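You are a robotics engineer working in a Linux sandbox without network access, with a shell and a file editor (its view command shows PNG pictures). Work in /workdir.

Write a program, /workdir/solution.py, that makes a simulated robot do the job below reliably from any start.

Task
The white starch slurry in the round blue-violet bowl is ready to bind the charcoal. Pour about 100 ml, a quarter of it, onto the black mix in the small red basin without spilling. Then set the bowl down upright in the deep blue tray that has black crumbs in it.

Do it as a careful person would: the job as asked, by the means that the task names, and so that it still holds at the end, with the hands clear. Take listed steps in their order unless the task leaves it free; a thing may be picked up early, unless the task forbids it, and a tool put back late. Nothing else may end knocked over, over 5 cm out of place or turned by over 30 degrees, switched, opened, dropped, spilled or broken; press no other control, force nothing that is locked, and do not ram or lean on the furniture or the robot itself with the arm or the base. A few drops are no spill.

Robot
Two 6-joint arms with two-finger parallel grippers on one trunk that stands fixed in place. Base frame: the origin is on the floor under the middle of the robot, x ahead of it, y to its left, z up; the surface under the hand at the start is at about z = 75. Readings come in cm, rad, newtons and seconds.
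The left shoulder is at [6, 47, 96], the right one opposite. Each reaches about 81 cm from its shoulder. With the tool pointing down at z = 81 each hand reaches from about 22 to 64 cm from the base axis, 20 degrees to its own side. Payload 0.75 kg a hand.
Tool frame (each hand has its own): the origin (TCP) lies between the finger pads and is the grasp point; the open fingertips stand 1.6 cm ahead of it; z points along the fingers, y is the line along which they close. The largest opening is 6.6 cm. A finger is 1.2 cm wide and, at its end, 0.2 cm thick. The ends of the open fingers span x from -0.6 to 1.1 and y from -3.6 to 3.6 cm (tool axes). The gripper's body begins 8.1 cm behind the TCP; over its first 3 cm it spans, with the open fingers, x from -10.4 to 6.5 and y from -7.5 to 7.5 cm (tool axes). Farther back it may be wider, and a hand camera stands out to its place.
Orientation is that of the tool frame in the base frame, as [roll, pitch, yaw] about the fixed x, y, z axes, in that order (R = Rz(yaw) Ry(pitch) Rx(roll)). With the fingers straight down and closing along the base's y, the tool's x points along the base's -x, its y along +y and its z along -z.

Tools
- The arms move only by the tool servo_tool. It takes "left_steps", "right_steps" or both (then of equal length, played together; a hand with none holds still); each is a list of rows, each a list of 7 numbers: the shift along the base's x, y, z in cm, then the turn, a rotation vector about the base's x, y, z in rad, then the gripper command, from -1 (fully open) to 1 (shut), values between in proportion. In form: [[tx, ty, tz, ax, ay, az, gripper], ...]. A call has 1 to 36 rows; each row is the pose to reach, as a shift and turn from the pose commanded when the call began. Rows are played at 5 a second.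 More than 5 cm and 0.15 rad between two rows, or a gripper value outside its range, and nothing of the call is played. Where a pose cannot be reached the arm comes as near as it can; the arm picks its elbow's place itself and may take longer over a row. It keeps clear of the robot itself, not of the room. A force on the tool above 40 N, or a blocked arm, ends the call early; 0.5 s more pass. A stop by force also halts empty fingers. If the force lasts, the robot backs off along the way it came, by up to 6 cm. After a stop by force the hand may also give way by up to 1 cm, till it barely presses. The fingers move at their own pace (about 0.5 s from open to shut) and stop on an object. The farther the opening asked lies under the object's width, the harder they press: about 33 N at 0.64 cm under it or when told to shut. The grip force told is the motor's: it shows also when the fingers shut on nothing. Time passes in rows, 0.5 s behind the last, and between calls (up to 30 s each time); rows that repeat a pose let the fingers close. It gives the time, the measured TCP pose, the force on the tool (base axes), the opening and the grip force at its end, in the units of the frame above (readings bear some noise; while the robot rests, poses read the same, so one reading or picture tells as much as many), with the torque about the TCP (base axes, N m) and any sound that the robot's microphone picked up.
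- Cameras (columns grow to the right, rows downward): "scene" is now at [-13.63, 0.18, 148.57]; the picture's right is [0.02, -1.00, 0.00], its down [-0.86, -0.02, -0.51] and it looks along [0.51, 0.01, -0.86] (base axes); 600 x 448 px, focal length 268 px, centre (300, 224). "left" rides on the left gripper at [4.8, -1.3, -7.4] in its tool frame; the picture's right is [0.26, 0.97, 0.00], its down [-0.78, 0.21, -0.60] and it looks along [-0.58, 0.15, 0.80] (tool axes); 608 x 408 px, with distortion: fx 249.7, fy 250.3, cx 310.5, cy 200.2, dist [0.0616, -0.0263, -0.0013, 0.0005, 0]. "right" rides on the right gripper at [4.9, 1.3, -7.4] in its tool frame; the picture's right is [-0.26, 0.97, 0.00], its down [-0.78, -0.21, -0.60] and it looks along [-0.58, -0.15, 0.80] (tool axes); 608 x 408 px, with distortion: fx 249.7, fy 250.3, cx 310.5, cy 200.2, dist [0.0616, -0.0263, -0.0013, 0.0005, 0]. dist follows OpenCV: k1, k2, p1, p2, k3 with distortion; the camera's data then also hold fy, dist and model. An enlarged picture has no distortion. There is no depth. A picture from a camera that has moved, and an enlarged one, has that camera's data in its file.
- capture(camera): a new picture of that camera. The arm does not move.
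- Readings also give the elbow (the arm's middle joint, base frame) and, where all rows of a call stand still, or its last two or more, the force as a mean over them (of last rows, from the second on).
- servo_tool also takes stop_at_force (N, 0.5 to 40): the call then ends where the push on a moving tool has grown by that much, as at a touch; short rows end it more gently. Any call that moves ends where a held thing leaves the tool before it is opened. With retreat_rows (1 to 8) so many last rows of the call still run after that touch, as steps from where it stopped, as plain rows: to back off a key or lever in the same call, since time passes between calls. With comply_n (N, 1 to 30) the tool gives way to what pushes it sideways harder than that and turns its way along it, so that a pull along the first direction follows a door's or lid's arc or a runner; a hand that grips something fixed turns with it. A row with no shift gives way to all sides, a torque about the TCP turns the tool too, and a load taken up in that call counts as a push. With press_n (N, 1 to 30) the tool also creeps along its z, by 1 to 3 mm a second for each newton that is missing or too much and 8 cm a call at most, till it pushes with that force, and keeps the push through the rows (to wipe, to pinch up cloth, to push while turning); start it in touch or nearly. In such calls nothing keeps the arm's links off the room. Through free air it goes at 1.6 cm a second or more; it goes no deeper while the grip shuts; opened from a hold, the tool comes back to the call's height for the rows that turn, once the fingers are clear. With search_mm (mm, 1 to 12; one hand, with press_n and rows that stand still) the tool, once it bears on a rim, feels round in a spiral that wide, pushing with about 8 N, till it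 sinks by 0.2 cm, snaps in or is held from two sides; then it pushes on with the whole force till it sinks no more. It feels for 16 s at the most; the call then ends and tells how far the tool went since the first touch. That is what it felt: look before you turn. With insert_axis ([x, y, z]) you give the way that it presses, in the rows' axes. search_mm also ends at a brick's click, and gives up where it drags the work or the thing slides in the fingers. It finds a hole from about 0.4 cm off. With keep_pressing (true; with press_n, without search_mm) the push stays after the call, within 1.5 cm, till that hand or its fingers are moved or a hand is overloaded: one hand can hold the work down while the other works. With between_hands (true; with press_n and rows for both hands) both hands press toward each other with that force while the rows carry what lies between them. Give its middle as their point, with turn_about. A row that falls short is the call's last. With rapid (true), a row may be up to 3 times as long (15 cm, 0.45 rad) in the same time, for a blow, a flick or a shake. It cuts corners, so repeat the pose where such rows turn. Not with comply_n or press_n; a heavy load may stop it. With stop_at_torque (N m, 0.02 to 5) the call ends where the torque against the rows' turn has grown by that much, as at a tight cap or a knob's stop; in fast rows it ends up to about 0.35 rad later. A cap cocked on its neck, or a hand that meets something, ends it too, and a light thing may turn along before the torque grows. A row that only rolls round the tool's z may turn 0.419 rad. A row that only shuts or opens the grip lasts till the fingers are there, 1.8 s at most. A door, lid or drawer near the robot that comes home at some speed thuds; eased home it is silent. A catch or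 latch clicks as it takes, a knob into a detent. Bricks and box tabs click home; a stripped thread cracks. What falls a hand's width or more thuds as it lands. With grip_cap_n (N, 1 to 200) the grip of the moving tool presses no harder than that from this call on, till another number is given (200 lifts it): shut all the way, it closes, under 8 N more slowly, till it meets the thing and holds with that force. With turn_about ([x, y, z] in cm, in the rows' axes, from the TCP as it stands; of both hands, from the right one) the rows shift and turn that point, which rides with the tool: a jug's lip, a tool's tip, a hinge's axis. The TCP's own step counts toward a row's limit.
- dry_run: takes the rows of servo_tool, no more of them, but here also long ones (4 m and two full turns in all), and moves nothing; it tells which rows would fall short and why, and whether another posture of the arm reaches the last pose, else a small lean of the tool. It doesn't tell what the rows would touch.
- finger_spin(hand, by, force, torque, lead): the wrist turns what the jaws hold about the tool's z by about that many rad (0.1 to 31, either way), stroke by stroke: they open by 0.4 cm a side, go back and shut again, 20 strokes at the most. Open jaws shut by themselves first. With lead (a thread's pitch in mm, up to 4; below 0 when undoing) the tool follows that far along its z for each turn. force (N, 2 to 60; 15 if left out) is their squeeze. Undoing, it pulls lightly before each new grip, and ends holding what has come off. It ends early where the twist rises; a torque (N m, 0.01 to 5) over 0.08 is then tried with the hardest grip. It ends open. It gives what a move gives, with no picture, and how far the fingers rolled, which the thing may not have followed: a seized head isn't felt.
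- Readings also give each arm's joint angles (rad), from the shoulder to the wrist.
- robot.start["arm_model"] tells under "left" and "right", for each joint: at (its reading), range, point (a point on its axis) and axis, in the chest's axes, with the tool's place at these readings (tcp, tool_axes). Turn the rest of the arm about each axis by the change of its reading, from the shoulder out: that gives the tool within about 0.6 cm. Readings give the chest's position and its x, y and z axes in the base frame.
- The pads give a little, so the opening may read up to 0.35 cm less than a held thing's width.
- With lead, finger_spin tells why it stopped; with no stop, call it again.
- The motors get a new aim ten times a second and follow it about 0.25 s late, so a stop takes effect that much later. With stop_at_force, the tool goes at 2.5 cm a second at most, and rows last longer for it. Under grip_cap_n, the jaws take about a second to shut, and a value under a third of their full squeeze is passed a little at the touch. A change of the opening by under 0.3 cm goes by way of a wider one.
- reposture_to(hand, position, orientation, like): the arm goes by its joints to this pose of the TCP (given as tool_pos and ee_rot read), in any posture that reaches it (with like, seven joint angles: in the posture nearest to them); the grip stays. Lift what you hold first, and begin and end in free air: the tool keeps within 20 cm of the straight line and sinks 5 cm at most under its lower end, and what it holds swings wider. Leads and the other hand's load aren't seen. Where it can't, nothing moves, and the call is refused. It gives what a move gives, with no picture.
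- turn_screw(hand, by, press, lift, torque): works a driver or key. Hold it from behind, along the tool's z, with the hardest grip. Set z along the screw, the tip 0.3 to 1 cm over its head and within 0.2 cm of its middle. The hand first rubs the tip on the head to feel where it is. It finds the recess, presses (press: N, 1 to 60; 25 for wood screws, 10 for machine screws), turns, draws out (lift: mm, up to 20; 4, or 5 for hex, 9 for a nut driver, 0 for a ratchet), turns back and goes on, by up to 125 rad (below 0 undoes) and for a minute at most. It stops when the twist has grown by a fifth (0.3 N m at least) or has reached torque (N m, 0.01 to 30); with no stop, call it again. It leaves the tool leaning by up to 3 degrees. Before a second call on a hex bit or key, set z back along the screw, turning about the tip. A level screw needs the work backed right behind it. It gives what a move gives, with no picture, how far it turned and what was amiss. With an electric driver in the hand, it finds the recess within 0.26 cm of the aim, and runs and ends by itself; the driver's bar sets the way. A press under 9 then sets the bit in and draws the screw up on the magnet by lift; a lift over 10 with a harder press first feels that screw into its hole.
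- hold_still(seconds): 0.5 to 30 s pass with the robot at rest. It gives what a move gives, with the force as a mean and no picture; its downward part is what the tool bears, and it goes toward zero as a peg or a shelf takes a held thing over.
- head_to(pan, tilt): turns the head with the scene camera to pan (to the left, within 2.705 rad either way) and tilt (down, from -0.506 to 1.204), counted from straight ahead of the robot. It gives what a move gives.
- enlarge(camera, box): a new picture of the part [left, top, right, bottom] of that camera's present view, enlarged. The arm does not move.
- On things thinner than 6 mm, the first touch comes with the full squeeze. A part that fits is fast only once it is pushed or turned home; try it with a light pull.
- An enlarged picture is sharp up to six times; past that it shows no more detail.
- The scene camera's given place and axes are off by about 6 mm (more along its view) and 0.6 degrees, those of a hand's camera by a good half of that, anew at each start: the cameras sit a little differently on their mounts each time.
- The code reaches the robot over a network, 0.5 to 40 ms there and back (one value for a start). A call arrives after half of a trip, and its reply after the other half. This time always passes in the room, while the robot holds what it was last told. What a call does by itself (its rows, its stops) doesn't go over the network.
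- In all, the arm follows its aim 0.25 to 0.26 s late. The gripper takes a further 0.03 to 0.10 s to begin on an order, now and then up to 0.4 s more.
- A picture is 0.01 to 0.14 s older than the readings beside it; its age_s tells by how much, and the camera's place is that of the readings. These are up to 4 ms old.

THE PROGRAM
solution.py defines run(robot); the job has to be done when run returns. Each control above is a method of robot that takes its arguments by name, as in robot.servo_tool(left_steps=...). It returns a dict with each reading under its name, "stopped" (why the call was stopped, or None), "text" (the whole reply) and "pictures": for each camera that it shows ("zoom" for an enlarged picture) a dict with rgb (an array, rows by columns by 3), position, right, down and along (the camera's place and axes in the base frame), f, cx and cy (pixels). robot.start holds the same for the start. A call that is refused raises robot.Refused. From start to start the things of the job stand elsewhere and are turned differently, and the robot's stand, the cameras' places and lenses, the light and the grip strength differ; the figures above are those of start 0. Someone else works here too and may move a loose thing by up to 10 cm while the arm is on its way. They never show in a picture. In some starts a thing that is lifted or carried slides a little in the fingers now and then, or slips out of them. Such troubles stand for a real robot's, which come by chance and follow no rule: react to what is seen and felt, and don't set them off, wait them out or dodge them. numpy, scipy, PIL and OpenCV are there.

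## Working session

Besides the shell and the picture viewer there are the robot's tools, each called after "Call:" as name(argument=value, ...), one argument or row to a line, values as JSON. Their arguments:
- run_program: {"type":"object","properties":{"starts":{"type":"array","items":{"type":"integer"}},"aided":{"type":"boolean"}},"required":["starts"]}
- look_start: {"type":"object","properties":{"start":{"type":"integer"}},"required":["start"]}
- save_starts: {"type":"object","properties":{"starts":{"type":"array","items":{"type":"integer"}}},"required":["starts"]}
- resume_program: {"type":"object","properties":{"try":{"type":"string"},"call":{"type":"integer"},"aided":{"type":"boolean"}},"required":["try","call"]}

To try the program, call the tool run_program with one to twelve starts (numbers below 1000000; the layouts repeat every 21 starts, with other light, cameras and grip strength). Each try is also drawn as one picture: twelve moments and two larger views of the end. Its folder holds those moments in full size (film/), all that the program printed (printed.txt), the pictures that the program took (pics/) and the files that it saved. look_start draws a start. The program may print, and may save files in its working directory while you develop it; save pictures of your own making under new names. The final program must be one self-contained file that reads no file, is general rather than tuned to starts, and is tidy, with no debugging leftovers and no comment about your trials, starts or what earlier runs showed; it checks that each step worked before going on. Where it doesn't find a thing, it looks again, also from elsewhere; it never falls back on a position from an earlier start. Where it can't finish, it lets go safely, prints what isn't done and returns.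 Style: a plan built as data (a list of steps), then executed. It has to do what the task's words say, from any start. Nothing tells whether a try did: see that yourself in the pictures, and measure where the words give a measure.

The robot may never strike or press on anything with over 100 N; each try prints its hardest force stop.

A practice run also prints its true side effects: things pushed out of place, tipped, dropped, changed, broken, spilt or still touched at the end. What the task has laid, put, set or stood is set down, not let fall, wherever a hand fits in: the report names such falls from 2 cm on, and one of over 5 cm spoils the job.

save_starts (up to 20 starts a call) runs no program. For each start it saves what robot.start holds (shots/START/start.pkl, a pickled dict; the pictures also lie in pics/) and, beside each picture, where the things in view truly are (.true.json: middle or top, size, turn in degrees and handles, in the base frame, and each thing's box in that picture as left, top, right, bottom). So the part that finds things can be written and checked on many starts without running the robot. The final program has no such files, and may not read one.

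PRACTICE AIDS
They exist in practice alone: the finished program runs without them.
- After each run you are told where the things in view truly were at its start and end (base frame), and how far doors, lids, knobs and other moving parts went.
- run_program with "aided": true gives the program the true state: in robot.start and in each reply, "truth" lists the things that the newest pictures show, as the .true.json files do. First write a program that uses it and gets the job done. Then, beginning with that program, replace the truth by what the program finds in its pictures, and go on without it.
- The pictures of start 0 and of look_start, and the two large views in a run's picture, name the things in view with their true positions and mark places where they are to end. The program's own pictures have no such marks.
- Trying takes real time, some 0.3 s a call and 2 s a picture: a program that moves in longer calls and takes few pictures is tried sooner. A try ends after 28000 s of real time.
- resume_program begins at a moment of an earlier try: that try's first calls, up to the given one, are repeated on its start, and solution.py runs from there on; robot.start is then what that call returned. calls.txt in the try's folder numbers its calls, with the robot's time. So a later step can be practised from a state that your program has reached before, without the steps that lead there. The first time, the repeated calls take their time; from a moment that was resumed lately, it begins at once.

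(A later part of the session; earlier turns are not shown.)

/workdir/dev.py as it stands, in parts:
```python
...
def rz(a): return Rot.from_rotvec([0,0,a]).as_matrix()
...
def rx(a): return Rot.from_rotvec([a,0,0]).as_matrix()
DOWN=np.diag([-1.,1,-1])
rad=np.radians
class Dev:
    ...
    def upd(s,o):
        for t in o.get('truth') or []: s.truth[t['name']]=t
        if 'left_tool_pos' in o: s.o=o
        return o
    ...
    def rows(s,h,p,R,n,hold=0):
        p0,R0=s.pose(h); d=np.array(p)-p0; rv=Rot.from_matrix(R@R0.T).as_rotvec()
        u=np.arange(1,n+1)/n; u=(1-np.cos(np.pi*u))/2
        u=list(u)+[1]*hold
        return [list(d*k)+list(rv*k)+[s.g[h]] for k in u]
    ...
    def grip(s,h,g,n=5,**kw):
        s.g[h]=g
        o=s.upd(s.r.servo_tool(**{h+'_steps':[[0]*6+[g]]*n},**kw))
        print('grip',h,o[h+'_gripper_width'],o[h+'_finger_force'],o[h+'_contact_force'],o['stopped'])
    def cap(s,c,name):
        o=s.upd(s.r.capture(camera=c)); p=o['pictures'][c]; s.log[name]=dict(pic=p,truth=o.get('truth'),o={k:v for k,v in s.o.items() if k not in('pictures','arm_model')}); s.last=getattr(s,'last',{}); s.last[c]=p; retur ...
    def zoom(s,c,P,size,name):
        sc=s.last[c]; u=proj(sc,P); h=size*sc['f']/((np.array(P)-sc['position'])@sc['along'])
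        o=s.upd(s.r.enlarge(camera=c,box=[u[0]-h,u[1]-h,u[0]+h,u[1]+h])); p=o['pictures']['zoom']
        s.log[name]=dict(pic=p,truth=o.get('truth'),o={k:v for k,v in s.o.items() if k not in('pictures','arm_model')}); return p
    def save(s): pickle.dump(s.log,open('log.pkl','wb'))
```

View /workdir/m.png

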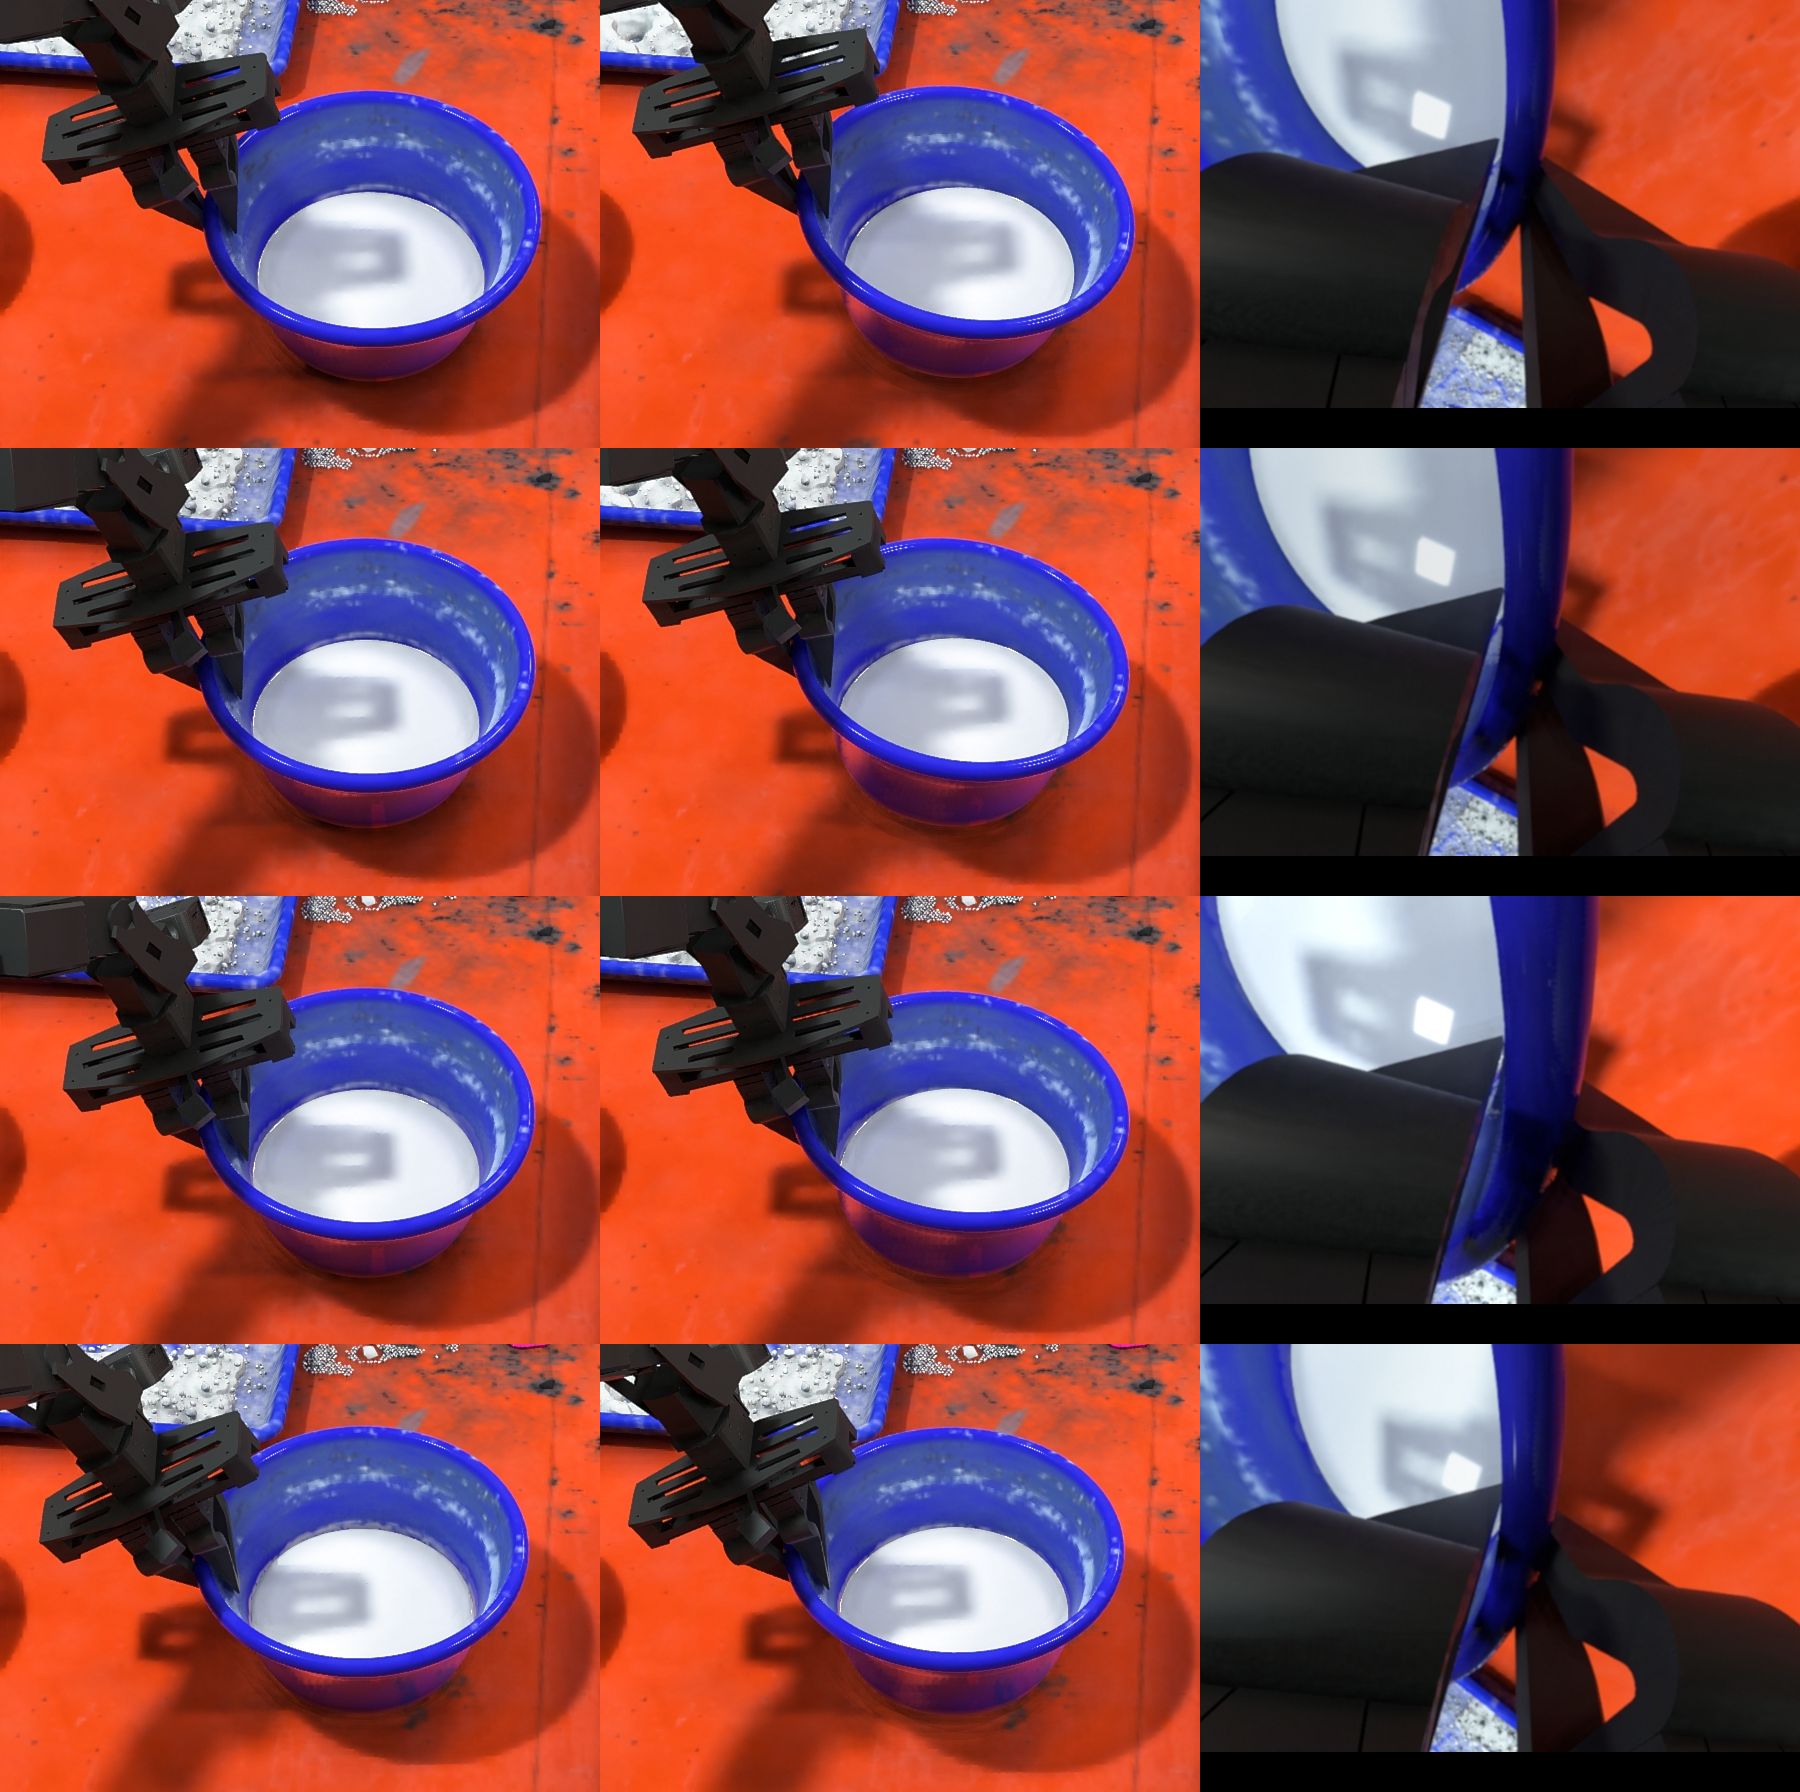

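```bash
cd /workdir; cat >> dev.py <<'E'

J6=[0,1,3,4,5,6]
class Kin:
    def __init__(s,start,h):
        m=start['arm_model'][h]; c=np.array(start['chest position'])
        s.at=np.array(m['at'])[J6]; s.rng=np.array(m['range'])[J6]
        s.pt=np.array(m['point'])[J6]+c; s.ax=np.array(m['axis'])[J6]; s.ax/=np.linalg.norm(s.ax,axis=1)[:,None]
        s.tcp=np.array(m['tcp'])+c; s.R0=Rot.from_matrix(np.array(m['tool_axes']).T).as_matrix()
    def fk(s,q,jac=False):
        R=np.eye(3);t=np.zeros(3);A=[];P=[]
        for a,p,d in zip(s.ax,s.pt,q-s.at):
            A.append(R@a);P.append(R@p+t)
            Q=Rot.from_rotvec(a*d).as_matrix(); t=t+R@(p-Q@p); R=R@Q
        p=R@s.tcp+t; R=R@s.R0
        if not jac: return p,R
        A=np.array(A);return p,R,np.vstack([np.cross(A,p-np.array(P)).T,A.T])
    def ik(s,p,R,q,it=60):
        q=np.array(q,float);W=np.array([1,1,1,20,20,20.])
        for _ in range(it):
            p1,R1,J=s.fk(q,True); e=np.r_[p-p1,Rot.from_matrix(R@R1.T).as_rotvec()]*W
            if np.linalg.norm(e)<1e-3: break
            J=J*W[:,None]; d=np.linalg.solve(J.T@J+0.05*np.eye(6),J.T@e); q+=d*min(1,0.3/np.abs(d).max())
        return q,np.linalg.norm(e)
E
cat > solution.py <<'E'
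import sys; sys.path.insert(0,'/workdir')
from dev import *
def run(robot):
    D=Dev(robot); rng=np.random.default_rng(0)
    K={h:Kin(robot.start,h) for h in('left','right')}
    qc={h:K[h].at.copy() for h in K}
    log=[]
    def jm(t,n=8,hold=2):
        st={}
        for h,q in t.items():
            p0,R0=K[h].fk(qc[h]); rows=[]
            for u in list((1-np.cos(np.pi*np.arange(1,n+1)/n))/2)+[1]*hold:
                p,R=K[h].fk(qc[h]+(q-qc[h])*u); rows.append(list(p-p0)+list(Rot.from_matrix(R@R0.T).as_rotvec())+[-1])
            st[h+'_steps']=rows; qc[h]=q.copy()
        o=robot.servo_tool(**st); log.append(({h:qc[h].copy() for h in K},o))
        if o['stopped']: print(o['stopped'])
    base={'left':K['left'].ik(np.array([42,25,105]),rx(rad(-20))@DOWN,qc['left'])[0],'right':K['right'].ik(np.array([42,-25,105]),rx(rad(20))@DOWN,qc['right'])[0]}
    jm(base,14)
    off=np.zeros(6)
    for i in range(50):
        amp=[0.1,0.03,0.01][i%3]
        off=np.clip(off+rng.uniform(-1,1,6)*amp,-0.12,0.12)
        jm({h:base[h]+off for h in K},8 if i%2 else 4)
        if i%10==9:
            o=robot.hold_still(seconds=3); log.append(({h:qc[h].copy() for h in K},o))
    pickle.dump((robot.start,log),open('id.pkl','wb'))
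E
```

```text
(no output)
```

Call:
run_program(
  starts=[4,7],
)

```text
start 4: the program ran to its end; ended at 128 s after 56 calls; force stops 0; side effects: none; picture: runs/008_start4/film.png
truly, at the start (base frame, cm): purple mixing bowl middle [47.0, 2.0, 80.1], turned 90.0 degrees; red basin middle [49.7, 37.8, 79.1], turned -53.0 degrees; blue tray top [41.9, -35.7, 75.4], turned 79.0 degrees; deep blue tray middle [41.9, -35.7, 78.0], turned 79.0 degrees; steel pipe mould middle [40.3, -41.8, 81.2], turned -178.0 degrees
truly, at the end (base frame, cm): purple mixing bowl middle [47.0, 2.0, 80.1], turned 90.0 degrees; red basin middle [49.7, 37.8, 79.1], turned -53.0 degrees; blue tray top [41.9, -35.7, 75.4], turned 79.0 degrees; steel pipe mould middle [40.3, -41.8, 81.2], turned -178.0 degrees; deep blue tray middle [41.9, -35.7, 78.0], turned 79.0 degrees

start 7: the program ran to its end; ended at 129 s after 56 calls; force stops 0; side effects: none; picture: runs/008_start7/film.png
truly, at the start (base frame, cm): purple mixing bowl middle [38.8, 6.4, 80.1], turned -2.0 degrees; red basin middle [49.4, 35.4, 79.1], turned -10.0 degrees; blue tray top [46.0, -38.5, 75.4], turned -131.0 degrees; steel pipe mould middle [50.4, -34.0, 81.2], turned -28.0 degrees; deep blue tray middle [46.0, -38.5, 78.0], turned -131.0 degrees
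truly, at the end (base frame, cm): purple mixing bowl middle [38.8, 6.4, 80.1], turned -2.0 degrees; red basin middle [49.4, 35.4, 79.1], turned -10.0 degrees; blue tray top [46.0, -38.5, 75.4], turned -131.0 degrees; steel pipe mould middle [50.4, -34.0, 81.2], turned -28.0 degrees; deep blue tray middle [46.0, -38.5, 78.0], turned -131.0 degrees
```

```bash
cd /workdir; cat > an1.py <<'E'
from dev import *
import matplotlib
E
python3 -c "import matplotlib; print(matplotlib.__version__)"; cat > an1.py <<'E'
from dev import *
np.set_printoptions(precision=1,suppress=True,linewidth=200)
for run in ['008_start4','008_start7']:
    st,log=pickle.load(open(f'runs/{run}/id.pkl','rb'))
    for h in ['left','right']:
        K=Kin(st,h)
        qc=np.array([l[0][h] for l in log]); q=np.array([np.array(l[1][h+'_joint angles'])[J6] for l in log])
        e=(qc-q)*1000
        fe=np.array([K.fk(qq)[0]-l[1][h+'_tool_pos'] for qq,l in zip(q,log)])
        tau=np.array([ (K.fk(qq,True)[2]*np.array([.01,.01,.01,1,1,1])[:,None]).T@np.r_[l[1][h+'_contact_force'],l[1][h+'_wrist_torque']] for qq,l in zip(q,log)])
        print(run,h,'fk err',np.abs(fe).max(0).round(2).tolist(),'emin',e.min(0),'emax',e.max(0))
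        print('   kp',[np.polyfit(e[:,j]/1000,tau[:,j],1).round(2).tolist() for j in range(6)],[round(np.corrcoef(e[:,j],tau[:,j])[0,1],2) for j in range(6)])
        if run[-1]=='4' and h=='left':
            for i in range(1,len(q)): print(i,(qc[i]-qc[i-1])*1000,(q[i]-q[i-1])*1000,e[i],np.round(tau[i]*10,1))
E
python3 an1.py
```

```text
008_start4 left fk err [0.05, 0.06, 0.07] emin [  2.2 -25.6 -13.9 -18.6 -12.6  -4.7] emax [12.8 17.   7.4 -2.   3.9  8.9]
   kp [[-120.06, 0.73], [-86.86, 0.05], [-419.75, -1.19], [-10.23, -0.18], [33.65, 0.04], [-4.83, 0.01]] [np.float64(-0.56), np.float64(-0.68), np.float64(-0.83), np.float64(-0.09), np.float64(0.08), np.float64(-0.47)]
1 [ 27.4 -46.  -91.8 -96.7  62.7  82.6] [ 20. -40. -82. -88.  58.  75.] [ 12.4 -25.3  -4.  -14.5  -5.2   7.5] [-5.3 34.7 31.6 -6.5  2.3 -0.6]
2 [  6.4  13.8   2.6  26.1  19.  -29.8] [ 10.  -2.  -2.  16.  14. -21.] [ 8.8 -9.6  0.6 -4.4 -0.2 -1.3] [ -4.9   5.6  -7.6  -2.2 -10.1   0.2]
3 [ 7.1 -9.3  4.6 -6.5  7.3  0.8] [ 5.  0.  0.  0. 10. -1.] [ 10.9 -18.9   5.2 -10.8  -3.    0.5] [-12.2   2.2 -25.6  -1.4 -23.1   0.3]
4 [-40.1 -15.5 -35.4 -42.9  31.1  29.4] [-35. -12. -26. -40.  33.  21.] [  5.8 -22.4  -4.2 -13.8  -4.8   8.9] [ 5.9 27.9 24.1  0.1  2.3 -0.1]
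5 [ 6.9 -7.  29.8 28.9  0.   9. ] [ 0. -9. 19. 26.  0. 10.] [ 12.8 -20.3   6.6 -10.9  -4.8   8. ] [-13.4  -6.2 -50.8  -0.8 -33.2  -0.4]
6 [ 3.8 -2.2 -7.3  4.4  0.  -3.8] [ 6. -2. -1.  2.  4.  2.] [ 10.5 -20.6   0.3  -8.5  -8.8   2.2] [-7.7 17.4 -2.8 -4.3 -9.5  0.3]
7 [ -2.8  77.9  86.8 -28.4   0.  -35.6] [  0.  45.  82. -28.  -2. -30.] [ 7.7 12.3  5.1 -8.9 -6.8 -3.5] [ -4.6 -18.5 -25.1   2.6  -5.1   0.3]
8 [  5.7  -9.7  -6.5  23.4 -16.4   7.4] [  5.   0.   0.  19. -17.   2.] [ 8.4  2.6 -1.4 -4.5 -6.2  1.9] [ -8.2  -4.8 -19.1  -2.7  -7.9  -0.4]
9 [-8.3  6.7  5.7 -5.2  7.5 -8.8] [-4.  0.  3.  2.  3. -4.] [  4.    9.3   1.3 -11.7  -1.7  -2.9] [  1.7 -10.3 -11.    3.1  -5.9  -0. ]
10 [-32.8 -69.9  -9.9  59.3 -53.9 -89.6] [-33. -41.  -2.  57. -47. -89.] [  4.3 -19.7  -6.6  -9.5  -8.6  -3.5] [ 2.5 27.1 16.6 -3.1  1.2  0. ]
11 [0. 0. 0. 0. 0. 0.] [-1. -2. -1.  0.  0.  0.] [  5.3 -17.7  -5.6  -9.5  -8.6  -3.5] [ 2.  19.7  6.5 -1.4 -2.8  0.2]
12 [ -5.7 -18.1 -24.6   4.8 -12.1  10.3] [ -6. -14. -25.   6.  -9.   0.] [  5.5 -21.8  -5.1 -10.6 -11.6   6.8] [ 1.5 32.5 28.2 -5.4  4.5 -0.3]
13 [-6.   8.8 -2.7 -7.9  2.6  8.5] [-5.  0. -3. -6. -1. 13.] [  4.5 -12.9  -4.8 -12.5  -8.1   2.4] [ 7.3 25.  35.6 -1.5 12.8 -0. ]
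14 [-11.9  90.9  -0.  -15.   24.   99. ] [-12.  66.  -2. -17.  15.  94.] [  4.6  12.   -2.9 -10.5   1.    7.4] [ 7.6 -8.   5.4  3.6  5.4 -0.5]
15 [26.9 -2.4 15.5 -0.2  1.8 17.1] [21.  0. 12. -2.  6. 17.] [10.5  9.6  0.6 -8.6 -3.3  7.5] [ -6.9 -22.  -33.3   2.3 -10.3  -0.2]
16 [-1.7  4.7  4.2  8.6 -7.7  4.6] [ 2.  4.  0.  2.  0. 11.] [  6.8  10.3   4.8  -2.  -11.    1.1] [  0.8 -10.6  -3.5  -0.    5.4  -0.4]
17 [ 85.5  93.6 -91.1  72.7  54.1  18.8] [ 83.  90. -73.  73.  41.  19.] [  9.3  13.9 -13.2  -2.3   2.2   0.9] [ 8.2 13.5 54.4 -8.1 31.6 -0.4]
18 [-21.1   3.8  23.4  19.3  -1.2 -16.1] [-14.   4.  10.  21.   0. -16.] [ 2.2 13.7  0.2 -3.9  1.   0.9] [  1.9 -25.  -30.6   7.   -8.7   0.2]
19 [ 6.   0.  -4.7  0.8 -1.1  8.6] [0. 2. 0. 2. 0. 9.] [ 8.3 11.7 -4.5 -5.1 -0.2  0.5] [ 1.7 -6.8 14.7 -3.2 13.5 -0.5]
20 [-91.9   0.   22.9 -94.3   2.3 -96.8] [-89.   1.  16. -87.   2. -98.] [  5.4  10.7   2.4 -12.5   0.2   1.7] [  4.1 -22.6 -28.    8.3  -9.1   0.5]
21 [ 15.5   0.   25.7 -26.    0.  -26. ] [ 11.   2.  23. -26.   4. -24.] [  9.9   8.7   5.1 -12.5  -3.8  -0.3] [ -4.9 -17.2 -18.    1.1  -7.3   0.6]
22 [0. 0. 0. 0. 0. 0.] [ 2.  0.  2.  0.  1. -2.] [  7.9   8.7   3.1 -12.5  -4.8   1.7] [ -1.1 -11.2  -7.    1.3  -1.7   0.4]
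23 [-3.1 -1.4  9.3  1.2 -4.8 -5.2] [ 0.  0.  8.  0. -1. -5.] [  4.7   7.3   4.4 -11.3  -8.7   1.5] [  1.5 -21.5 -31.9   6.4  -8.7   0.3]
24 [ 77.6 -54.8 -75.1 -42.3   4.8  10.8] [ 71. -26. -61. -35.   0.   7.] [ 11.4 -21.5  -9.7 -18.6  -3.8   5.4] [-0.8 35.9 29.  -3.8  0.4 -0.2]
25 [18.6  3.6 -1.6 -4.2  0.   7.6] [19.  0. -5. -9.  1. 10.] [ 11.  -17.9  -6.2 -13.8  -4.8   2.9] [-7.8 23.1  7.8 -4.  -5.8  0.7]
26 [ 9.2 -2.6  1.1  1.9  0.  -7.1] [ 9. -2.  0.  0. -1. -1.] [ 11.1 -18.5  -5.2 -11.9  -3.8  -3.1] [ -9.8   5.9 -26.4  -0.5 -20.3   0.2]
27 [-18.7  55.2  -1.1  64.5 -16.9  66. ] [-10.  25.  -2.  61. -13.  61.] [ 2.4 11.7 -4.2 -8.3 -7.8  1.8] [ 4.7  0.9 23.8 -2.2 21.1  0.2]
28 [-29.4  -8.1   0.    9.2 -13.6  12.2] [-30.   0.   0.   9. -13.  14.] [ 3.   3.6 -4.2 -8.2 -8.3 -0. ] [ 5.6  1.7 17.5  0.3 15.4 -0.3]
29 [ 8.9 -7.5  7.3 -8.8 -2.4 -1.4] [ 3.  0.  0. -9. -6.  0.] [ 8.9 -3.9  3.1 -8.  -4.7 -1.4] [ -7.3  -6.6 -21.8   1.2 -11.2  -0. ]
30 [ -2.2  15.6  55.1 -38.2 -46.   47.4] [  0.   0.  60. -35. -49.  38.] [  6.7  11.7  -1.8 -11.2  -1.8   7.9] [ -5.1 -23.3 -31.6   3.   -8.4  -0.1]
31 [ 22.9   0.   -9.3  29.7 -11.  -19. ] [21.  1. -2. 25. -5. -9.] [ 8.6 10.7 -9.1 -6.5 -7.8 -2.1] [ 1.7 12.8 56.1 -8.  36.6  0.2]
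32 [7.6 0.  3.4 9.2 8.5 5. ] [7. 0. 0. 8. 0. 2.] [ 9.2 10.7 -5.8 -5.4  0.7  0.9] [ 0.3  1.  18.2 -3.9 10.1 -0.2]
33 [0. 0. 0. 0. 0. 0.] [ 2.  2. -2.  0.  0.  0.] [ 7.2  8.7 -3.8 -5.4  0.7  0.9] [ 0.9 -2.  10.7 -2.   6.3  0.2]
34 [ 59.8 -50.6 -56.4  34.   42.9 -66.6] [ 56. -19. -51.  40.  47. -65.] [ 11.  -22.9  -9.2 -11.3  -3.4  -0.7] [-5.4 36.5 30.8 -9.6  1.1 -0.1]
35 [ -6.3  24.6   3.7   4.7 -18.4   1.6] [  0.   0.  -3.  -1. -19.   0.] [ 4.7  1.7 -2.6 -5.6 -2.7  0.8] [ -1.1  -8.6 -14.2   2.3  -3.    0.3]
36 [ 0.5 -8.2  9.6  1.4 -9.9  5.5] [0. 0. 2. 3. 0. 4.] [  5.2  -6.5   5.1  -7.2 -12.6   2.3] [ -3.6  -8.  -19.9   0.6  -8.   -0.6]
37 [  5.8  18.  -13.3 -62.5  34.5 -61. ] [  2.   0.   0. -59.  18. -56.] [  9.   11.5  -8.2 -10.7   3.9  -2.7] [ 0.3  4.  20.9 -1.8 11.2  0.3]
38 [  0.    6.1  27.7 -25.7  -0.   14.6] [  0.   3.  21. -21.   5.   5.] [  9.   14.6  -1.5 -15.4  -1.1   7. ] [ -6.8 -15.8 -13.1  -0.9  -1.1  -0. ]
39 [-6.5 -2.2 -8.7  4.5 -8.2 -2.1] [ 0.  6. -2.  0.  0.  2.] [  2.5   6.4  -8.2 -10.9  -9.3   2.9] [ 6.  16.2 54.  -3.7 32.6  0.3]
40 [  6.5  -5.5  82.5  53.2  40.5 -74.5] [  0.  -2.  72.  56.  31. -72.] [  9.    2.9   2.3 -13.7   0.2   0.3] [ -5.7 -13.9 -34.5   1.5 -21.8   0.2]
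41 [-25.6 -25.8  22.1   8.   -0.2 -20.2] [-20.  -2.  17.   1.   9. -20.] [  3.4 -20.9   7.4  -6.6  -9.1   0.2] [ -6.4   2.1 -40.4   2.1 -34.4   0.5]
42 [ 3.5 -3.6  4.2 -0.8  0.1  5.8] [ 0. -5.  5.  4.  0.  3.] [  6.9 -19.6   6.6 -11.4  -8.9   2.9] [ -8.9  -5.1 -48.2   2.1 -33.6  -0.6]
43 [-81.5  15.8 -60.6  61.6  -2.2  97.7] [-78.  -2. -40.  58.  -5. 100.] [  3.4  -1.8 -13.9  -7.8  -6.1   0.7] [ 8.7 18.1 33.7 -4.2 18.8 -0.6]
44 [0. 0. 0. 0. 0. 0.] [ 0.  0. -2.  0.  0.  0.] [  3.4  -1.8 -11.9  -7.8  -6.1   0.7] [ 6.3 16.9 23.6 -3.2 11.3 -0.3]
45 [-19.   27.8  18.1  -1.1   2.3   6.2] [-19.   9.   9.   0.  -4.   3.] [ 3.4 17.  -2.9 -8.9  0.2  3.9] [  2.2 -23.4 -23.1   6.   -0.4  -0.2]
46 [ 3.1  3.7 -8.7  6.7 -2.4 -3.5] [0. 5. 0. 1. 0. 4.] [  6.5  15.7 -11.6  -3.2  -2.2  -3.6] [ 6.9  0.9 25.9 -3.  20.5 -0. ]
47 [ 98.8   0.   -2.9 -15.5   2.4 -82.6] [ 97.   2.  -2. -10.   2. -83.] [  8.3  13.7 -12.4  -8.7  -1.8  -3.3] [ 2.2  6.4 30.8 -3.7 19.6  0.4]
48 [ 12.5   0.   18.  -10.7   0.  -16.5] [  9.   3.   2.  -5.   2. -15.] [ 11.8  10.7   3.5 -14.4  -3.8  -4.7] [ -5.4 -20.3 -26.5   4.2 -10.4   0.6]
49 [ -2.8  -1.7   0.8  -7.7  -1.9 -10. ] [  2.   0.   4. -13.   0. -14.] [ 7.   9.   0.3 -9.1 -5.7 -0.7] [ -9.2 -20.7 -31.9   1.2  -9.5   0.1]
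50 [ 10.9   1.7 -72.2  40.8   1.9  96.4] [  9.   2. -58.  37.   0.  91.] [  9.    8.7 -13.9  -5.4  -3.8   4.6] [ 7.8 15.2 48.8 -7.6 28.9 -0.2]
51 [ 0.  -4.6 28.8 28.4  0.  15.2] [ 0.  0. 19. 31. -2. 17.] [ 9.   4.1 -4.1 -7.9 -1.8  2.8] [ -6.6 -17.8 -34.4   3.9 -13.7   0.2]
52 [ 0.  -0.5  7.3  4.  -4.1  5.4] [ 1.  0.  4.  0. -4.  9.] [ 8.   3.7 -0.8 -3.9 -2.  -0.8] [-12.3 -15.7 -34.7   1.5 -14.4  -0.4]
53 [  0.  -81.2 -21.7 -85.3  -4.8 -14.3] [  0. -52. -18. -76.   0. -12.] [  8.  -25.6  -4.6 -13.1  -6.7  -3.1] [ 1.5 35.3 30.3 -3.9  1.7  0.8]
54 [ -4.6   5.2 -22.6  26.    8.9  19.4] [ -1.  -4. -19.  21.   7.  12.] [  4.4 -16.4  -8.2  -8.1  -4.8   4.3] [-1.2 25.2 17.9 -6.4 -1.3 -0.4]
55 [0. 0. 0. 0. 0. 0.] [-2. -1. -2.  0.  0.  0.] [  6.4 -15.4  -6.2  -8.1  -4.8   4.3] [ 6.1 16.1  7.9 -0.9 -3.9 -0.4]
008_start4 right fk err [0.05, 0.07, 0.08] emin [ -0.7 -26.2 -15.3 -13.  -12.5  -7.8] emax [ 8.6 13.3 12.2  2.7  5.3  7. ]
   kp [[-133.36, 0.42], [-80.46, -0.14], [-414.45, -0.58], [-28.06, -0.25], [10.11, -0.15], [-4.04, -0.01]] [np.float64(-0.5), np.float64(-0.67), np.float64(-0.8), np.float64(-0.33), np.float64(0.03), np.float64(-0.4)]
008_start7 left fk err [0.05, 0.08, 0.1] emin [ -3.  -27.9 -17.5 -12.6 -10.4  -8. ] emax [ 9.2 16.3  7.3 -0.8 10.3  7.2]
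   kp [[-96.79, 0.42], [-84.16, 0.17], [-340.11, -0.77], [-33.74, -0.29], [-5.14, -0.08], [-4.39, -0.01]] [np.float64(-0.43), np.float64(-0.75), np.float64(-0.69), np.float64(-0.32), np.float64(-0.01), np.float64(-0.38)]
008_start7 right fk err [0.05, 0.08, 0.08] emin [ -0.5 -26.6 -11.3 -13.4 -10.5  -8.5] emax [11.5 19.2 16.5 -1.5  4.8 10.7]
   kp [[-23.46, 0.07], [-79.59, 0.17], [-375.05, 0.25], [-16.62, -0.2], [-21.63, -0.12], [-5.6, -0.01]] [np.float64(-0.1), np.float64(-0.71), np.float64(-0.78), np.float64(-0.15), np.float64(-0.04), np.float64(-0.63)]Traceback (most recent call last):
  File "<string>", line 1, in <module>
    import matplotlib; print(matplotlib.__version__)
    ^^^^^^^^^^^^^^^^^
ModuleNotFoundError: No module named 'matplotlib'
```

```bash
cd /workdir; cat >> dev.py <<'E'

PLAY=np.array([4,17,8,4,5,4])*1e-3
def T(p,R):
    M=np.eye(4);M[:3,:3]=R;M[:3,3]=p;return M
class Arm:
    def __init__(s,D,h):
        s.D=D;s.h=h;s.K=Kin(D.r.start,h);s.cmd=s.K.at.copy();s.slack=np.zeros(6)
    @property
    def q(s): return np.array(s.D.o[s.h+'_joint angles'])[J6]
    def pose(s): return T(*s.K.fk(s.q))
    def follow(s,Ts,hold=2,say=True):
        q=s.q;qs=[]
        for M in Ts:
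            q,e=s.K.ik(M[:3,3],M[:3,:3],q);qs.append(q)
            if e>0.1: print('IK err',round(e,2),q.round(2))
        s.joints(qs,hold)
        M=s.pose();o=s.D.o;h=s.h
        if say: print(h,'t',o['time_s'],'err',(M[:3,3]-Ts[-1][:3,3]).round(2),np.degrees(Rot.from_matrix(M[:3,:3]@Ts[-1][:3,:3].T).as_rotvec()).round(1),'F',o[h+'_contact_force'],'w',o[h+'_gripper_width'],'q',s.q.round(2),o['stopped'])
    def joints(s,qs,hold=2):
        q0=s.q;prev=q0;sl=s.slack.copy();cs=[]
        for q in qs:
            sl=np.clip(sl+5*(q-prev),-PLAY,PLAY);prev=q;cs.append(s.cmd+q-q0+sl-s.slack)
        cs+=[cs[-1]]*hold
        for i in range(0,len(cs),36):
            p0,R0=s.K.fk(s.cmd);rows=[];qb=s.q
            for c in cs[i:i+36]:
                p,R=s.K.fk(c);rows.append(list(p-p0)+list(Rot.from_matrix(R@R0.T).as_rotvec())+[s.D.g[s.h]])
            o=s.D.upd(s.D.r.servo_tool(**{s.h+'_steps':rows}))
            s.slack=np.clip(s.slack+(c-s.cmd)-(s.q-qb),-PLAY,PLAY);s.cmd=c
    def go(s,M,v=2.5,w=.08):
        M0=s.pose();d=M[:3,3]-M0[:3,3];rv=Rot.from_matrix(M[:3,:3]@M0[:3,:3].T).as_rotvec()
        n=int(max(3,np.ceil(max(np.linalg.norm(d)/v,np.linalg.norm(rv)/w))))
        s.follow([T(M0[:3,3]+d*u,Rot.from_rotvec(rv*u).as_matrix()@M0[:3,:3]) for u in (1-np.cos(np.pi*np.arange(1,n+1)/n))/2])
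E
cat > solution.py <<'E'
import sys; sys.path.insert(0,'/workdir')
from dev import *
def run(robot):
    D=Dev(robot); L=Arm(D,'left'); Rr=Arm(D,'right')
    L.go(T([16,62,106],DOWN));Rr.go(T([16,-62,106],DOWN))
    D.upd(robot.head_to(pan=0.25,tilt=0.85))
    D.cap('scene','s0')
    B=np.array(D.truth['purple mixing bowl']['centre']); S=np.array(D.truth['red basin']['centre'])
    D.zoom('scene',B,13,'b0');D.zoom('scene',S,10,'r0')
    # bowl frame: origin at foot centre, +y toward the grip
    G=T([0,9.65,7.3],rx(rad(-25))@DOWN)
    Bw=T([B[0],B[1],75],rz(rad(15)))
    M=Bw@G
    L.go(M@T([0,0,-16],np.eye(3))); D.cap('left','l16')
    L.go(M@T([0,0,-9],np.eye(3))); D.cap('left','l9')
    L.go(M,v=1.5);L.go(M,v=1.5); D.cap('left','l0')
    D.grip('left',0,3);D.grip('left',1)
    up=lambda z:T([0,0,z],np.eye(3))
    L.go(up(4)@M,v=.7);L.go(up(4)@M,v=.7)
    D.zoom('scene',B+[0,0,4],14,'b1');print(D.truth['purple mixing bowl'])
    L.go(up(12)@M,v=1)
    def pour(th):
        R=rx(rad(th)); lip=np.array([0,-10.9,10.3])
        low=min((R@(np.array(c)-lip))[2] for c in [[0,-7.8,0],[0,-11.2,9.8]])
        P=np.array([S[0]-1,S[1]+1.5-max(0,45-th)*0.25,86-low])
        return T(P-R@lip,R)
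    L.go(pour(0)@G,v=1.5)
    def look(n):
        c=(L.pose()@np.linalg.inv(G)@[0,0,6,1])[:3]
        D.zoom('scene',c-[0,2,3],16,n);print(n,D.o['time_s'],[{k:v for k,v in t.items() if k!='size'} for t in D.log[n]['truth'] if t['name'] in('purple mixing bowl','red basin') or 'size' not in t])
    look('p0')
    prev=0
    for th in [25,45,50,53,56,58,60,62,64,66]:
        n=max(3,int((th-prev)/1.5))
        L.follow([pour(t)@G for t in np.linspace(prev,th,n+1)[1:]]);prev=th
        look(f'p{th}')
        if th>=56:
            o=D.upd(robot.hold_still(seconds=3));look(f'p{th}b')
    D.cap('left','lp')
    L.follow([pour(t)@G for t in np.linspace(prev,0,30)[1:]]);look('q0')
    L.go(up(12)@M,v=1.5);L.go(M,v=1);L.go(M,v=1)
    D.grip('left',0.5,3);D.grip('left',0,3);D.grip('left',-1)
    L.go(M@T([0,0,-12],np.eye(3)));L.go(T([16,62,106],DOWN))
    D.cap('scene','s1');D.zoom('scene',B,13,'b2');D.zoom('scene',S,10,'r2')
    print(D.truth)
    D.save()
E
```

```text
(no output)
```

Call:
run_program(
  starts=[4],
  aided=true,
)

```text
start 4: the program ran to its end; ended at 109 s after 67 calls; force stops 0; side effects: none; picture: runs/009_start4/film.png
truly, at the start (base frame, cm): purple mixing bowl middle [47.0, 2.0, 80.1], turned 90.0 degrees; red basin middle [49.7, 37.8, 79.1], turned -53.0 degrees; blue tray top [41.9, -35.7, 75.4], turned 79.0 degrees; deep blue tray middle [41.9, -35.7, 78.0], turned 79.0 degrees; steel pipe mould middle [40.3, -41.8, 81.2], turned -178.0 degrees
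truly, at the end (base frame, cm): purple mixing bowl middle [48.0, 2.3, 80.1], turned 97.0 degrees; red basin middle [49.7, 37.8, 79.1], turned -53.0 degrees; blue tray top [41.9, -35.7, 75.4], turned 79.0 degrees; steel pipe mould middle [40.3, -41.8, 81.2], turned -178.0 degrees; low brown carton middle [43.3, 67.5, 79.7], turned 90.0 degrees
59  0.42  1.35 -0.34] None
q0 85.9 [{'name': 'purple mixing bowl', 'centre': [49.4, 39.6, 90.5], 'yaw': 83.0, 'tilt': 1, 'foot_top_z': [85.2, 95.9]}, {'name': 'red basin', 'centre': [49.7, 37.8, 79.1], 'yaw': -53.0, 'tilt': 0, 'foot_top_z': [75.0, 83.2]}]
left t 92.1 err [-0.29  0.05 -0.5 ] [ 0.  -0.4 -0.1] F [-13.3, 11.6, -3.2] w 0.52 q [0.65 0.39 1.51 0.33 0.91 0.75] None
left t 95.4 err [-0.02 -0.17  0.07] [-0.3 -0.8 -0.2] F [3.5, -2.9, 5.7] w 0.52 q [0.65 0.57 1.63 0.45 0.62 0.58] None
left t 97.0 err [ 0.06 -0.08  0.07] [-0.2 -0.5 -0.3] F [-14.4, 9.2, 1.9] w 0.52 q [0.65 0.57 1.62 0.45 0.64 0.58] None
grip left 1.61 0.0 [-13.1, 8.2, 1.3] None
grip left 3.33 0.1 [-2.9, 2.6, 3.6] None
grip left 6.58 0.0 [-10.7, 7.9, 1.2] None
left t 103.3 err [ 0.05 -0.02  0.23] [-0.3  0.2 -0. ] F [13.5, -10.0, -2.8] w 6.58 q [0.57 0.28 1.69 0.39 0.88 0.63] None
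left t 108.6 err [-0.16  0.32  0.73] [-1.4  0.4  0.3] F [-1.7, -6.3, -5.6] w 6.58 q [-1.01 -0.57  2.07  0.01  1.67 -1.  ] None
{'purple mixing bowl': {'name': 'purple mixing bowl', 'centre': [48.0, 2.3, 80.1], 'size': [22.6, 22.2, 10.3], 'yaw': 97.0, 'tilt': 0, 'foot_top_z': [75.0, 85.3]}, 'red basin': {'name': 'red basin', 'centre': [49.7, 37.8, 79.1], 'size': [17.9, 17.7, 8.2], 'yaw': -53.0, 'tilt': 0, 'foot_top_z': [75.0, 83.2]}, 'blue tray': {'name': 'blue tray', 'top': [41.9, -35.7, 75.4], 'size': [32.8, 24.4], 'yaw': 79.0}, 'deep blue tray': {'name': 'deep blue tray', 'centre': [41.9, -35.7, 78.0], 'size': [37.7, 29.3, 6.0], 'yaw': 79.0, 'tilt': 0, 'foot_top_z': [75.0, 81.0]}, 'steel pipe mould': {'name': 'steel pipe mould', 'centre': [40.3, -41.8, 81.2], 'size': [4.1, 4.1, 11.6], 'yaw': -178.0, 'tilt': 0, 'foot_top_z': [75.4, 87.0]}, 'low brown carton': {'name': 'low brown carton', 'centre': [43.3, 67.5, 79.7], 'size': [27.0, 42.0, 9.5], 'yaw': 90.0, 'tilt': 0, 'foot_top_z': [75.0, 84.5]}, 'starch lump': {'name': 'starch lump', 'centre': [81.6, 1.9, 75.4], 'size': [1.6, 1.3, 0.8], 'yaw': -120.0, 'tilt': 0, 'foot_top_z': [75.0, 75.8]}, 'shallow starch tray': {'name': 'shallow starch tray', 'centre': [86.9, 21.4, 76.7], 'size': [28.5, 37.5, 3.4], 'yaw': 85.0, 'tilt': 0, 'foot_top_z': [75.0, 78.4]}, 'charcoal lump': {'name': 'charcoal lump', 'centre': [77.7, -13.3, 75.4], 'size': [1.4, 0.9, 0.7], 'yaw': 90.0, 'tilt': 0, 'foot_top_z': [75.0, 75.7]}, 'pink serving spoon': {'name': 'pink serving spoon', 'centre': [80.5, 46.8, 75.7], 'size': [19.8, 5.6, 1.6], 'yaw': 90.0, 'tilt': 1, 'foot_top_z': [74.8, 76.6]}}
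```

```bash
cd /workdir; sed "s/'name': 'purple mixing bowl', //; s/'size': \[22.6, 22.2, 10.3\], //; s/, {'name': 'red basin.*//" runs/009_start4/printed.txt | head -50 | cut -c1-200; cat > lm.py <<'E'
import pickle,sys
from PIL import Image,ImageDraw
L=pickle.load(open(f'runs/{sys.argv[1]}/log.pkl','rb'))
n=int(sys.argv[2]); ks=sys.argv[3:]
W=Image.new('RGB',(600*n,448*((len(ks)+n-1)//n)))
for j,k in enumerate(ks):
    im=Image.fromarray(L[k]['pic']['rgb']); ImageDraw.Draw(im).text((5,5),k,fill=(0,255,0),font_size=20); W.paste(im,(600*(j%n),448*(j//n)))
W.save('m.png')
E
python3 lm.py 009_start4 3 l16 l9 p0 p45 p56 p60 p62 p64 p66 p66b b2 r2
```

```text
left t 5.2 err [-0.03  0.14  0.32] [-2.2  0.1 -0.2] F [-3.2, -7.7, -7.1] w 6.56 q [-1.01 -0.57  2.08  0.02  1.66 -1.01] None
right t 10.1 err [ 0.   -0.03  0.36] [ 1.8 -0.2  0.3] F [-4.5, 7.7, -7.4] w 6.58 q [-1.   -0.58  2.08  0.02  1.66 -1.01] None
left t 16.8 err [-0.67 -0.42 -0.79] [ 0.3 -0.1  0.4] F [-11.9, 8.6, -1.8] w 6.56 q [0.57 0.2  1.71 0.36 0.93 0.66] None
left t 18.4 err [-0.24 -0.3  -0.04] [-0.1 -0.4  0.1] F [-12.2, 9.7, 1.1] w 6.56 q [0.6  0.35 1.7  0.39 0.79 0.63] None
left t 20.5 err [-0.13 -0.33 -0.26] [-0.3 -0.5 -0.2] F [-12.8, 9.8, 4.3] w 6.56 q [0.66 0.58 1.63 0.46 0.62 0.58] None
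left t 22.0 err [-0.11 -0.31 -0.03] [ 0.   0.  -0.5] F [-7.1, 4.2, -5.9] w 6.56 q [0.65 0.58 1.62 0.45 0.65 0.59] None
grip left 3.32 0.1 [-1.7, -0.9, -5.9] None
grip left 0.53 33.0 [4.8, -4.2, -0.9] None
left t 27.3 err [-0.45  0.44 -1.96] [1.8 2.2 0.6] F [-1.6, -0.9, -16.6] w 0.53 q [0.65 0.54 1.6  0.39 0.74 0.68] None
left t 28.8 err [-0.    0.01 -0.04] [0.2 0.2 0.1] F [-1.0, -0.8, -14.5] w 0.53 q [0.65 0.5  1.59 0.39 0.74 0.66] None
{'centre': [47.9, 2.5, 84.1], 'yaw': 97.0, 'tilt': 2, 'foot_top_z': [78.5, 89.7]}
left t 31.6 err [0.14 0.15 0.1 ] [ 0.4 -0.  -0.1] F [-1.0, -0.1, -17.2] w 0.53 q [0.65 0.39 1.48 0.32 0.95 0.76] None
left t 37.5 err [0.24 0.4  1.12] [ 0.1 -1.  -0. ] F [-18.5, -6.1, -9.7] w 0.54 q [-0.24  0.34  1.57  0.44  1.35 -0.36] None
p0 37.5 [{'centre': [50.0, 39.8, 91.9], 'yaw': 82.0, 'tilt': 3, 'foot_top_z': [86.1, 97.8]}
left t 41.7 err [0.32 0.24 0.46] [-0.5 -0.1 -0.1] F [5.1, 1.9, -12.7] w 0.53 q [-0.18  0.27  1.4   0.01  1.48 -0.18] None
p25 41.7 [{'centre': [49.6, 46.9, 93.9], 'yaw': 80.0, 'tilt': 25, 'foot_top_z': [84.0, 103.9]}
left t 45.2 err [ 0.28 -0.18  0.59] [-0.3 -0.6 -0.3] F [10.8, 1.2, -8.5] w 0.53 q [-0.05  0.24  1.36 -0.34  1.52 -0.04] None
p45 45.2 [{'centre': [49.4, 50.9, 95.0], 'yaw': 77.0, 'tilt': 45, 'foot_top_z': [82.4, 107.7]}
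left t 46.8 err [ 0.12 -0.14  0.39] [-0.3 -0.8 -0. ] F [21.3, 0.9, -1.0] w 0.53 q [ 0.02  0.23  1.38 -0.43  1.53  0.04] None
p50 46.8 [{'centre': [49.1, 50.5, 94.9], 'yaw': 76.0, 'tilt': 49, 'foot_top_z': [81.8, 108.0]}
left t 48.4 err [-0.2 -0.1  0.3] [ 0.1 -0.1  0.1] F [-2.8, 1.5, -3.5] w 0.53 q [ 0.06  0.23  1.4  -0.49  1.55  0.08] None
p53 48.4 [{'centre': [48.7, 50.4, 94.7], 'yaw': 74.0, 'tilt': 53, 'foot_top_z': [81.3, 108.2]}
left t 49.9 err [-0.03 -0.09  0.22] [-0.1 -0.2 -0.2] F [-0.5, 1.4, -0.1] w 0.52 q [ 0.1   0.24  1.4  -0.54  1.56  0.11] None
p56 49.9 [{'centre': [48.7, 50.0, 94.6], 'yaw': 73.0, 'tilt': 55, 'foot_top_z': [81.0, 108.3]}
p56b 53.5 [{'centre': [48.7, 50.0, 94.6], 'yaw': 73.0, 'tilt': 55, 'foot_top_z': [80.9, 108.3]}
left t 55.1 err [ 0.11 -0.08  0.24] [-0.1 -0.7 -0.3] F [4.0, 1.2, 2.3] w 0.52 q [ 0.12  0.24  1.4  -0.57  1.57  0.14] None
p58 55.1 [{'centre': [48.9, 49.8, 94.7], 'yaw': 72.0, 'tilt': 57, 'foot_top_z': [81.0, 108.4]}
p58b 58.6 [{'centre': [48.8, 49.8, 94.6], 'yaw': 72.0, 'tilt': 57, 'foot_top_z': [80.8, 108.3]}
left t 60.2 err [-0.   -0.09  0.14] [ 0.2 -0.2  0.2] F [-11.4, 3.0, -6.1] w 0.53 q [ 0.15  0.25  1.4  -0.61  1.59  0.17] None
p60 60.2 [{'centre': [48.6, 49.7, 94.5], 'yaw': 71.0, 'tilt': 59, 'foot_top_z': [80.6, 108.4]}
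p60b 63.8 [{'centre': [48.7, 49.6, 94.5], 'yaw': 71.0, 'tilt': 59, 'foot_top_z': [80.6, 108.4]}
left t 65.3 err [-0.06 -0.02  0.15] [ 0.  0. -0.] F [-2.0, 1.8, -0.3] w 0.53 q [ 0.17  0.26  1.4  -0.64  1.61  0.19] None
p62 65.3 [{'centre': [48.5, 49.4, 94.4], 'yaw': 69.0, 'tilt': 61, 'foot_top_z': [80.4, 108.5]}
p62b 68.9 [{'centre': [48.4, 49.4, 94.4], 'yaw': 69.0, 'tilt': 61, 'foot_top_z': [80.3, 108.4]}
left t 70.4 err [0.03 0.03 0.25] [ 0.2 -0.7  0.2] F [2.5, 1.2, 2.8] w 0.53 q [ 0.2   0.26  1.4  -0.67  1.62  0.22] None
p64 70.4 [{'centre': [48.6, 49.3, 94.5], 'yaw': 69.0, 'tilt': 63, 'foot_top_z': [80.5, 108.5]}
p64b 74.0 [{'centre': [48.6, 49.2, 94.4], 'yaw': 68.0, 'tilt': 63, 'foot_top_z': [80.4, 108.4]}
left t 75.6 err [0.12 0.05 0.02] [ 0.  -0.3  0.4] F [-15.6, 5.0, -6.9] w 0.53 q [ 0.22  0.28  1.39 -0.7   1.64  0.24] None
p66 75.6 [{'centre': [48.7, 49.0, 94.3], 'yaw': 67.0, 'tilt': 65, 'foot_top_z': [80.2, 108.4]}
p66b 79.1 [{'centre': [48.7, 48.9, 94.3], 'yaw': 67.0, 'tilt': 65, 'foot_top_z': [80.2, 108.4]}
left t 85.9 err [-0.43  0.28 -0.34] [0.4 2.  1. ] F [3.7, 0.9, 4.4] w 0.52 q [-0.23  0.36  1.59  0.42  1.35 -0.34] None
q0 85.9 [{'centre': [49.4, 39.6, 90.5], 'yaw': 83.0, 'tilt': 1, 'foot_top_z': [85.2, 95.9]}
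left t 92.1 err [-0.29  0.05 -0.5 ] [ 0.  -0.4 -0.1] F [-13.3, 11.6, -3.2] w 0.52 q [0.65 0.39 1.51 0.33 0.91 0.75] None
left t 95.4 err [-0.02 -0.17  0.07] [-0.3 -0.8 -0.2] F [3.5, -2.9, 5.7] w 0.52 q [0.65 0.57 1.63 0.45 0.62 0.58] None
left t 97.0 err [ 0.06 -0.08  0.07] [-0.2 -0.5 -0.3] F [-14.4, 9.2, 1.9] w 0.52 q [0.65 0.57 1.62 0.45 0.64 0.58] None
grip left 1.61 0.0 [-13.1, 8.2, 1.3] None
grip left 3.33 0.1 [-2.9, 2.6, 3.6] None
grip left 6.58 0.0 [-10.7, 7.9, 1.2] None
left t 103.3 err [ 0.05 -0.02  0.23] [-0.3  0.2 -0. ] F [13.5, -10.0, -2.8] w 6.58 q [0.57 0.28 1.69 0.39 0.88 0.63] None
left t 108.6 err [-0.16  0.32  0.73] [-1.4  0.4  0.3] F [-1.7, -6.3, -5.6] w 6.58 q [-1.01 -0.57  2.07  0.01  1.67 -1.  ] None
```

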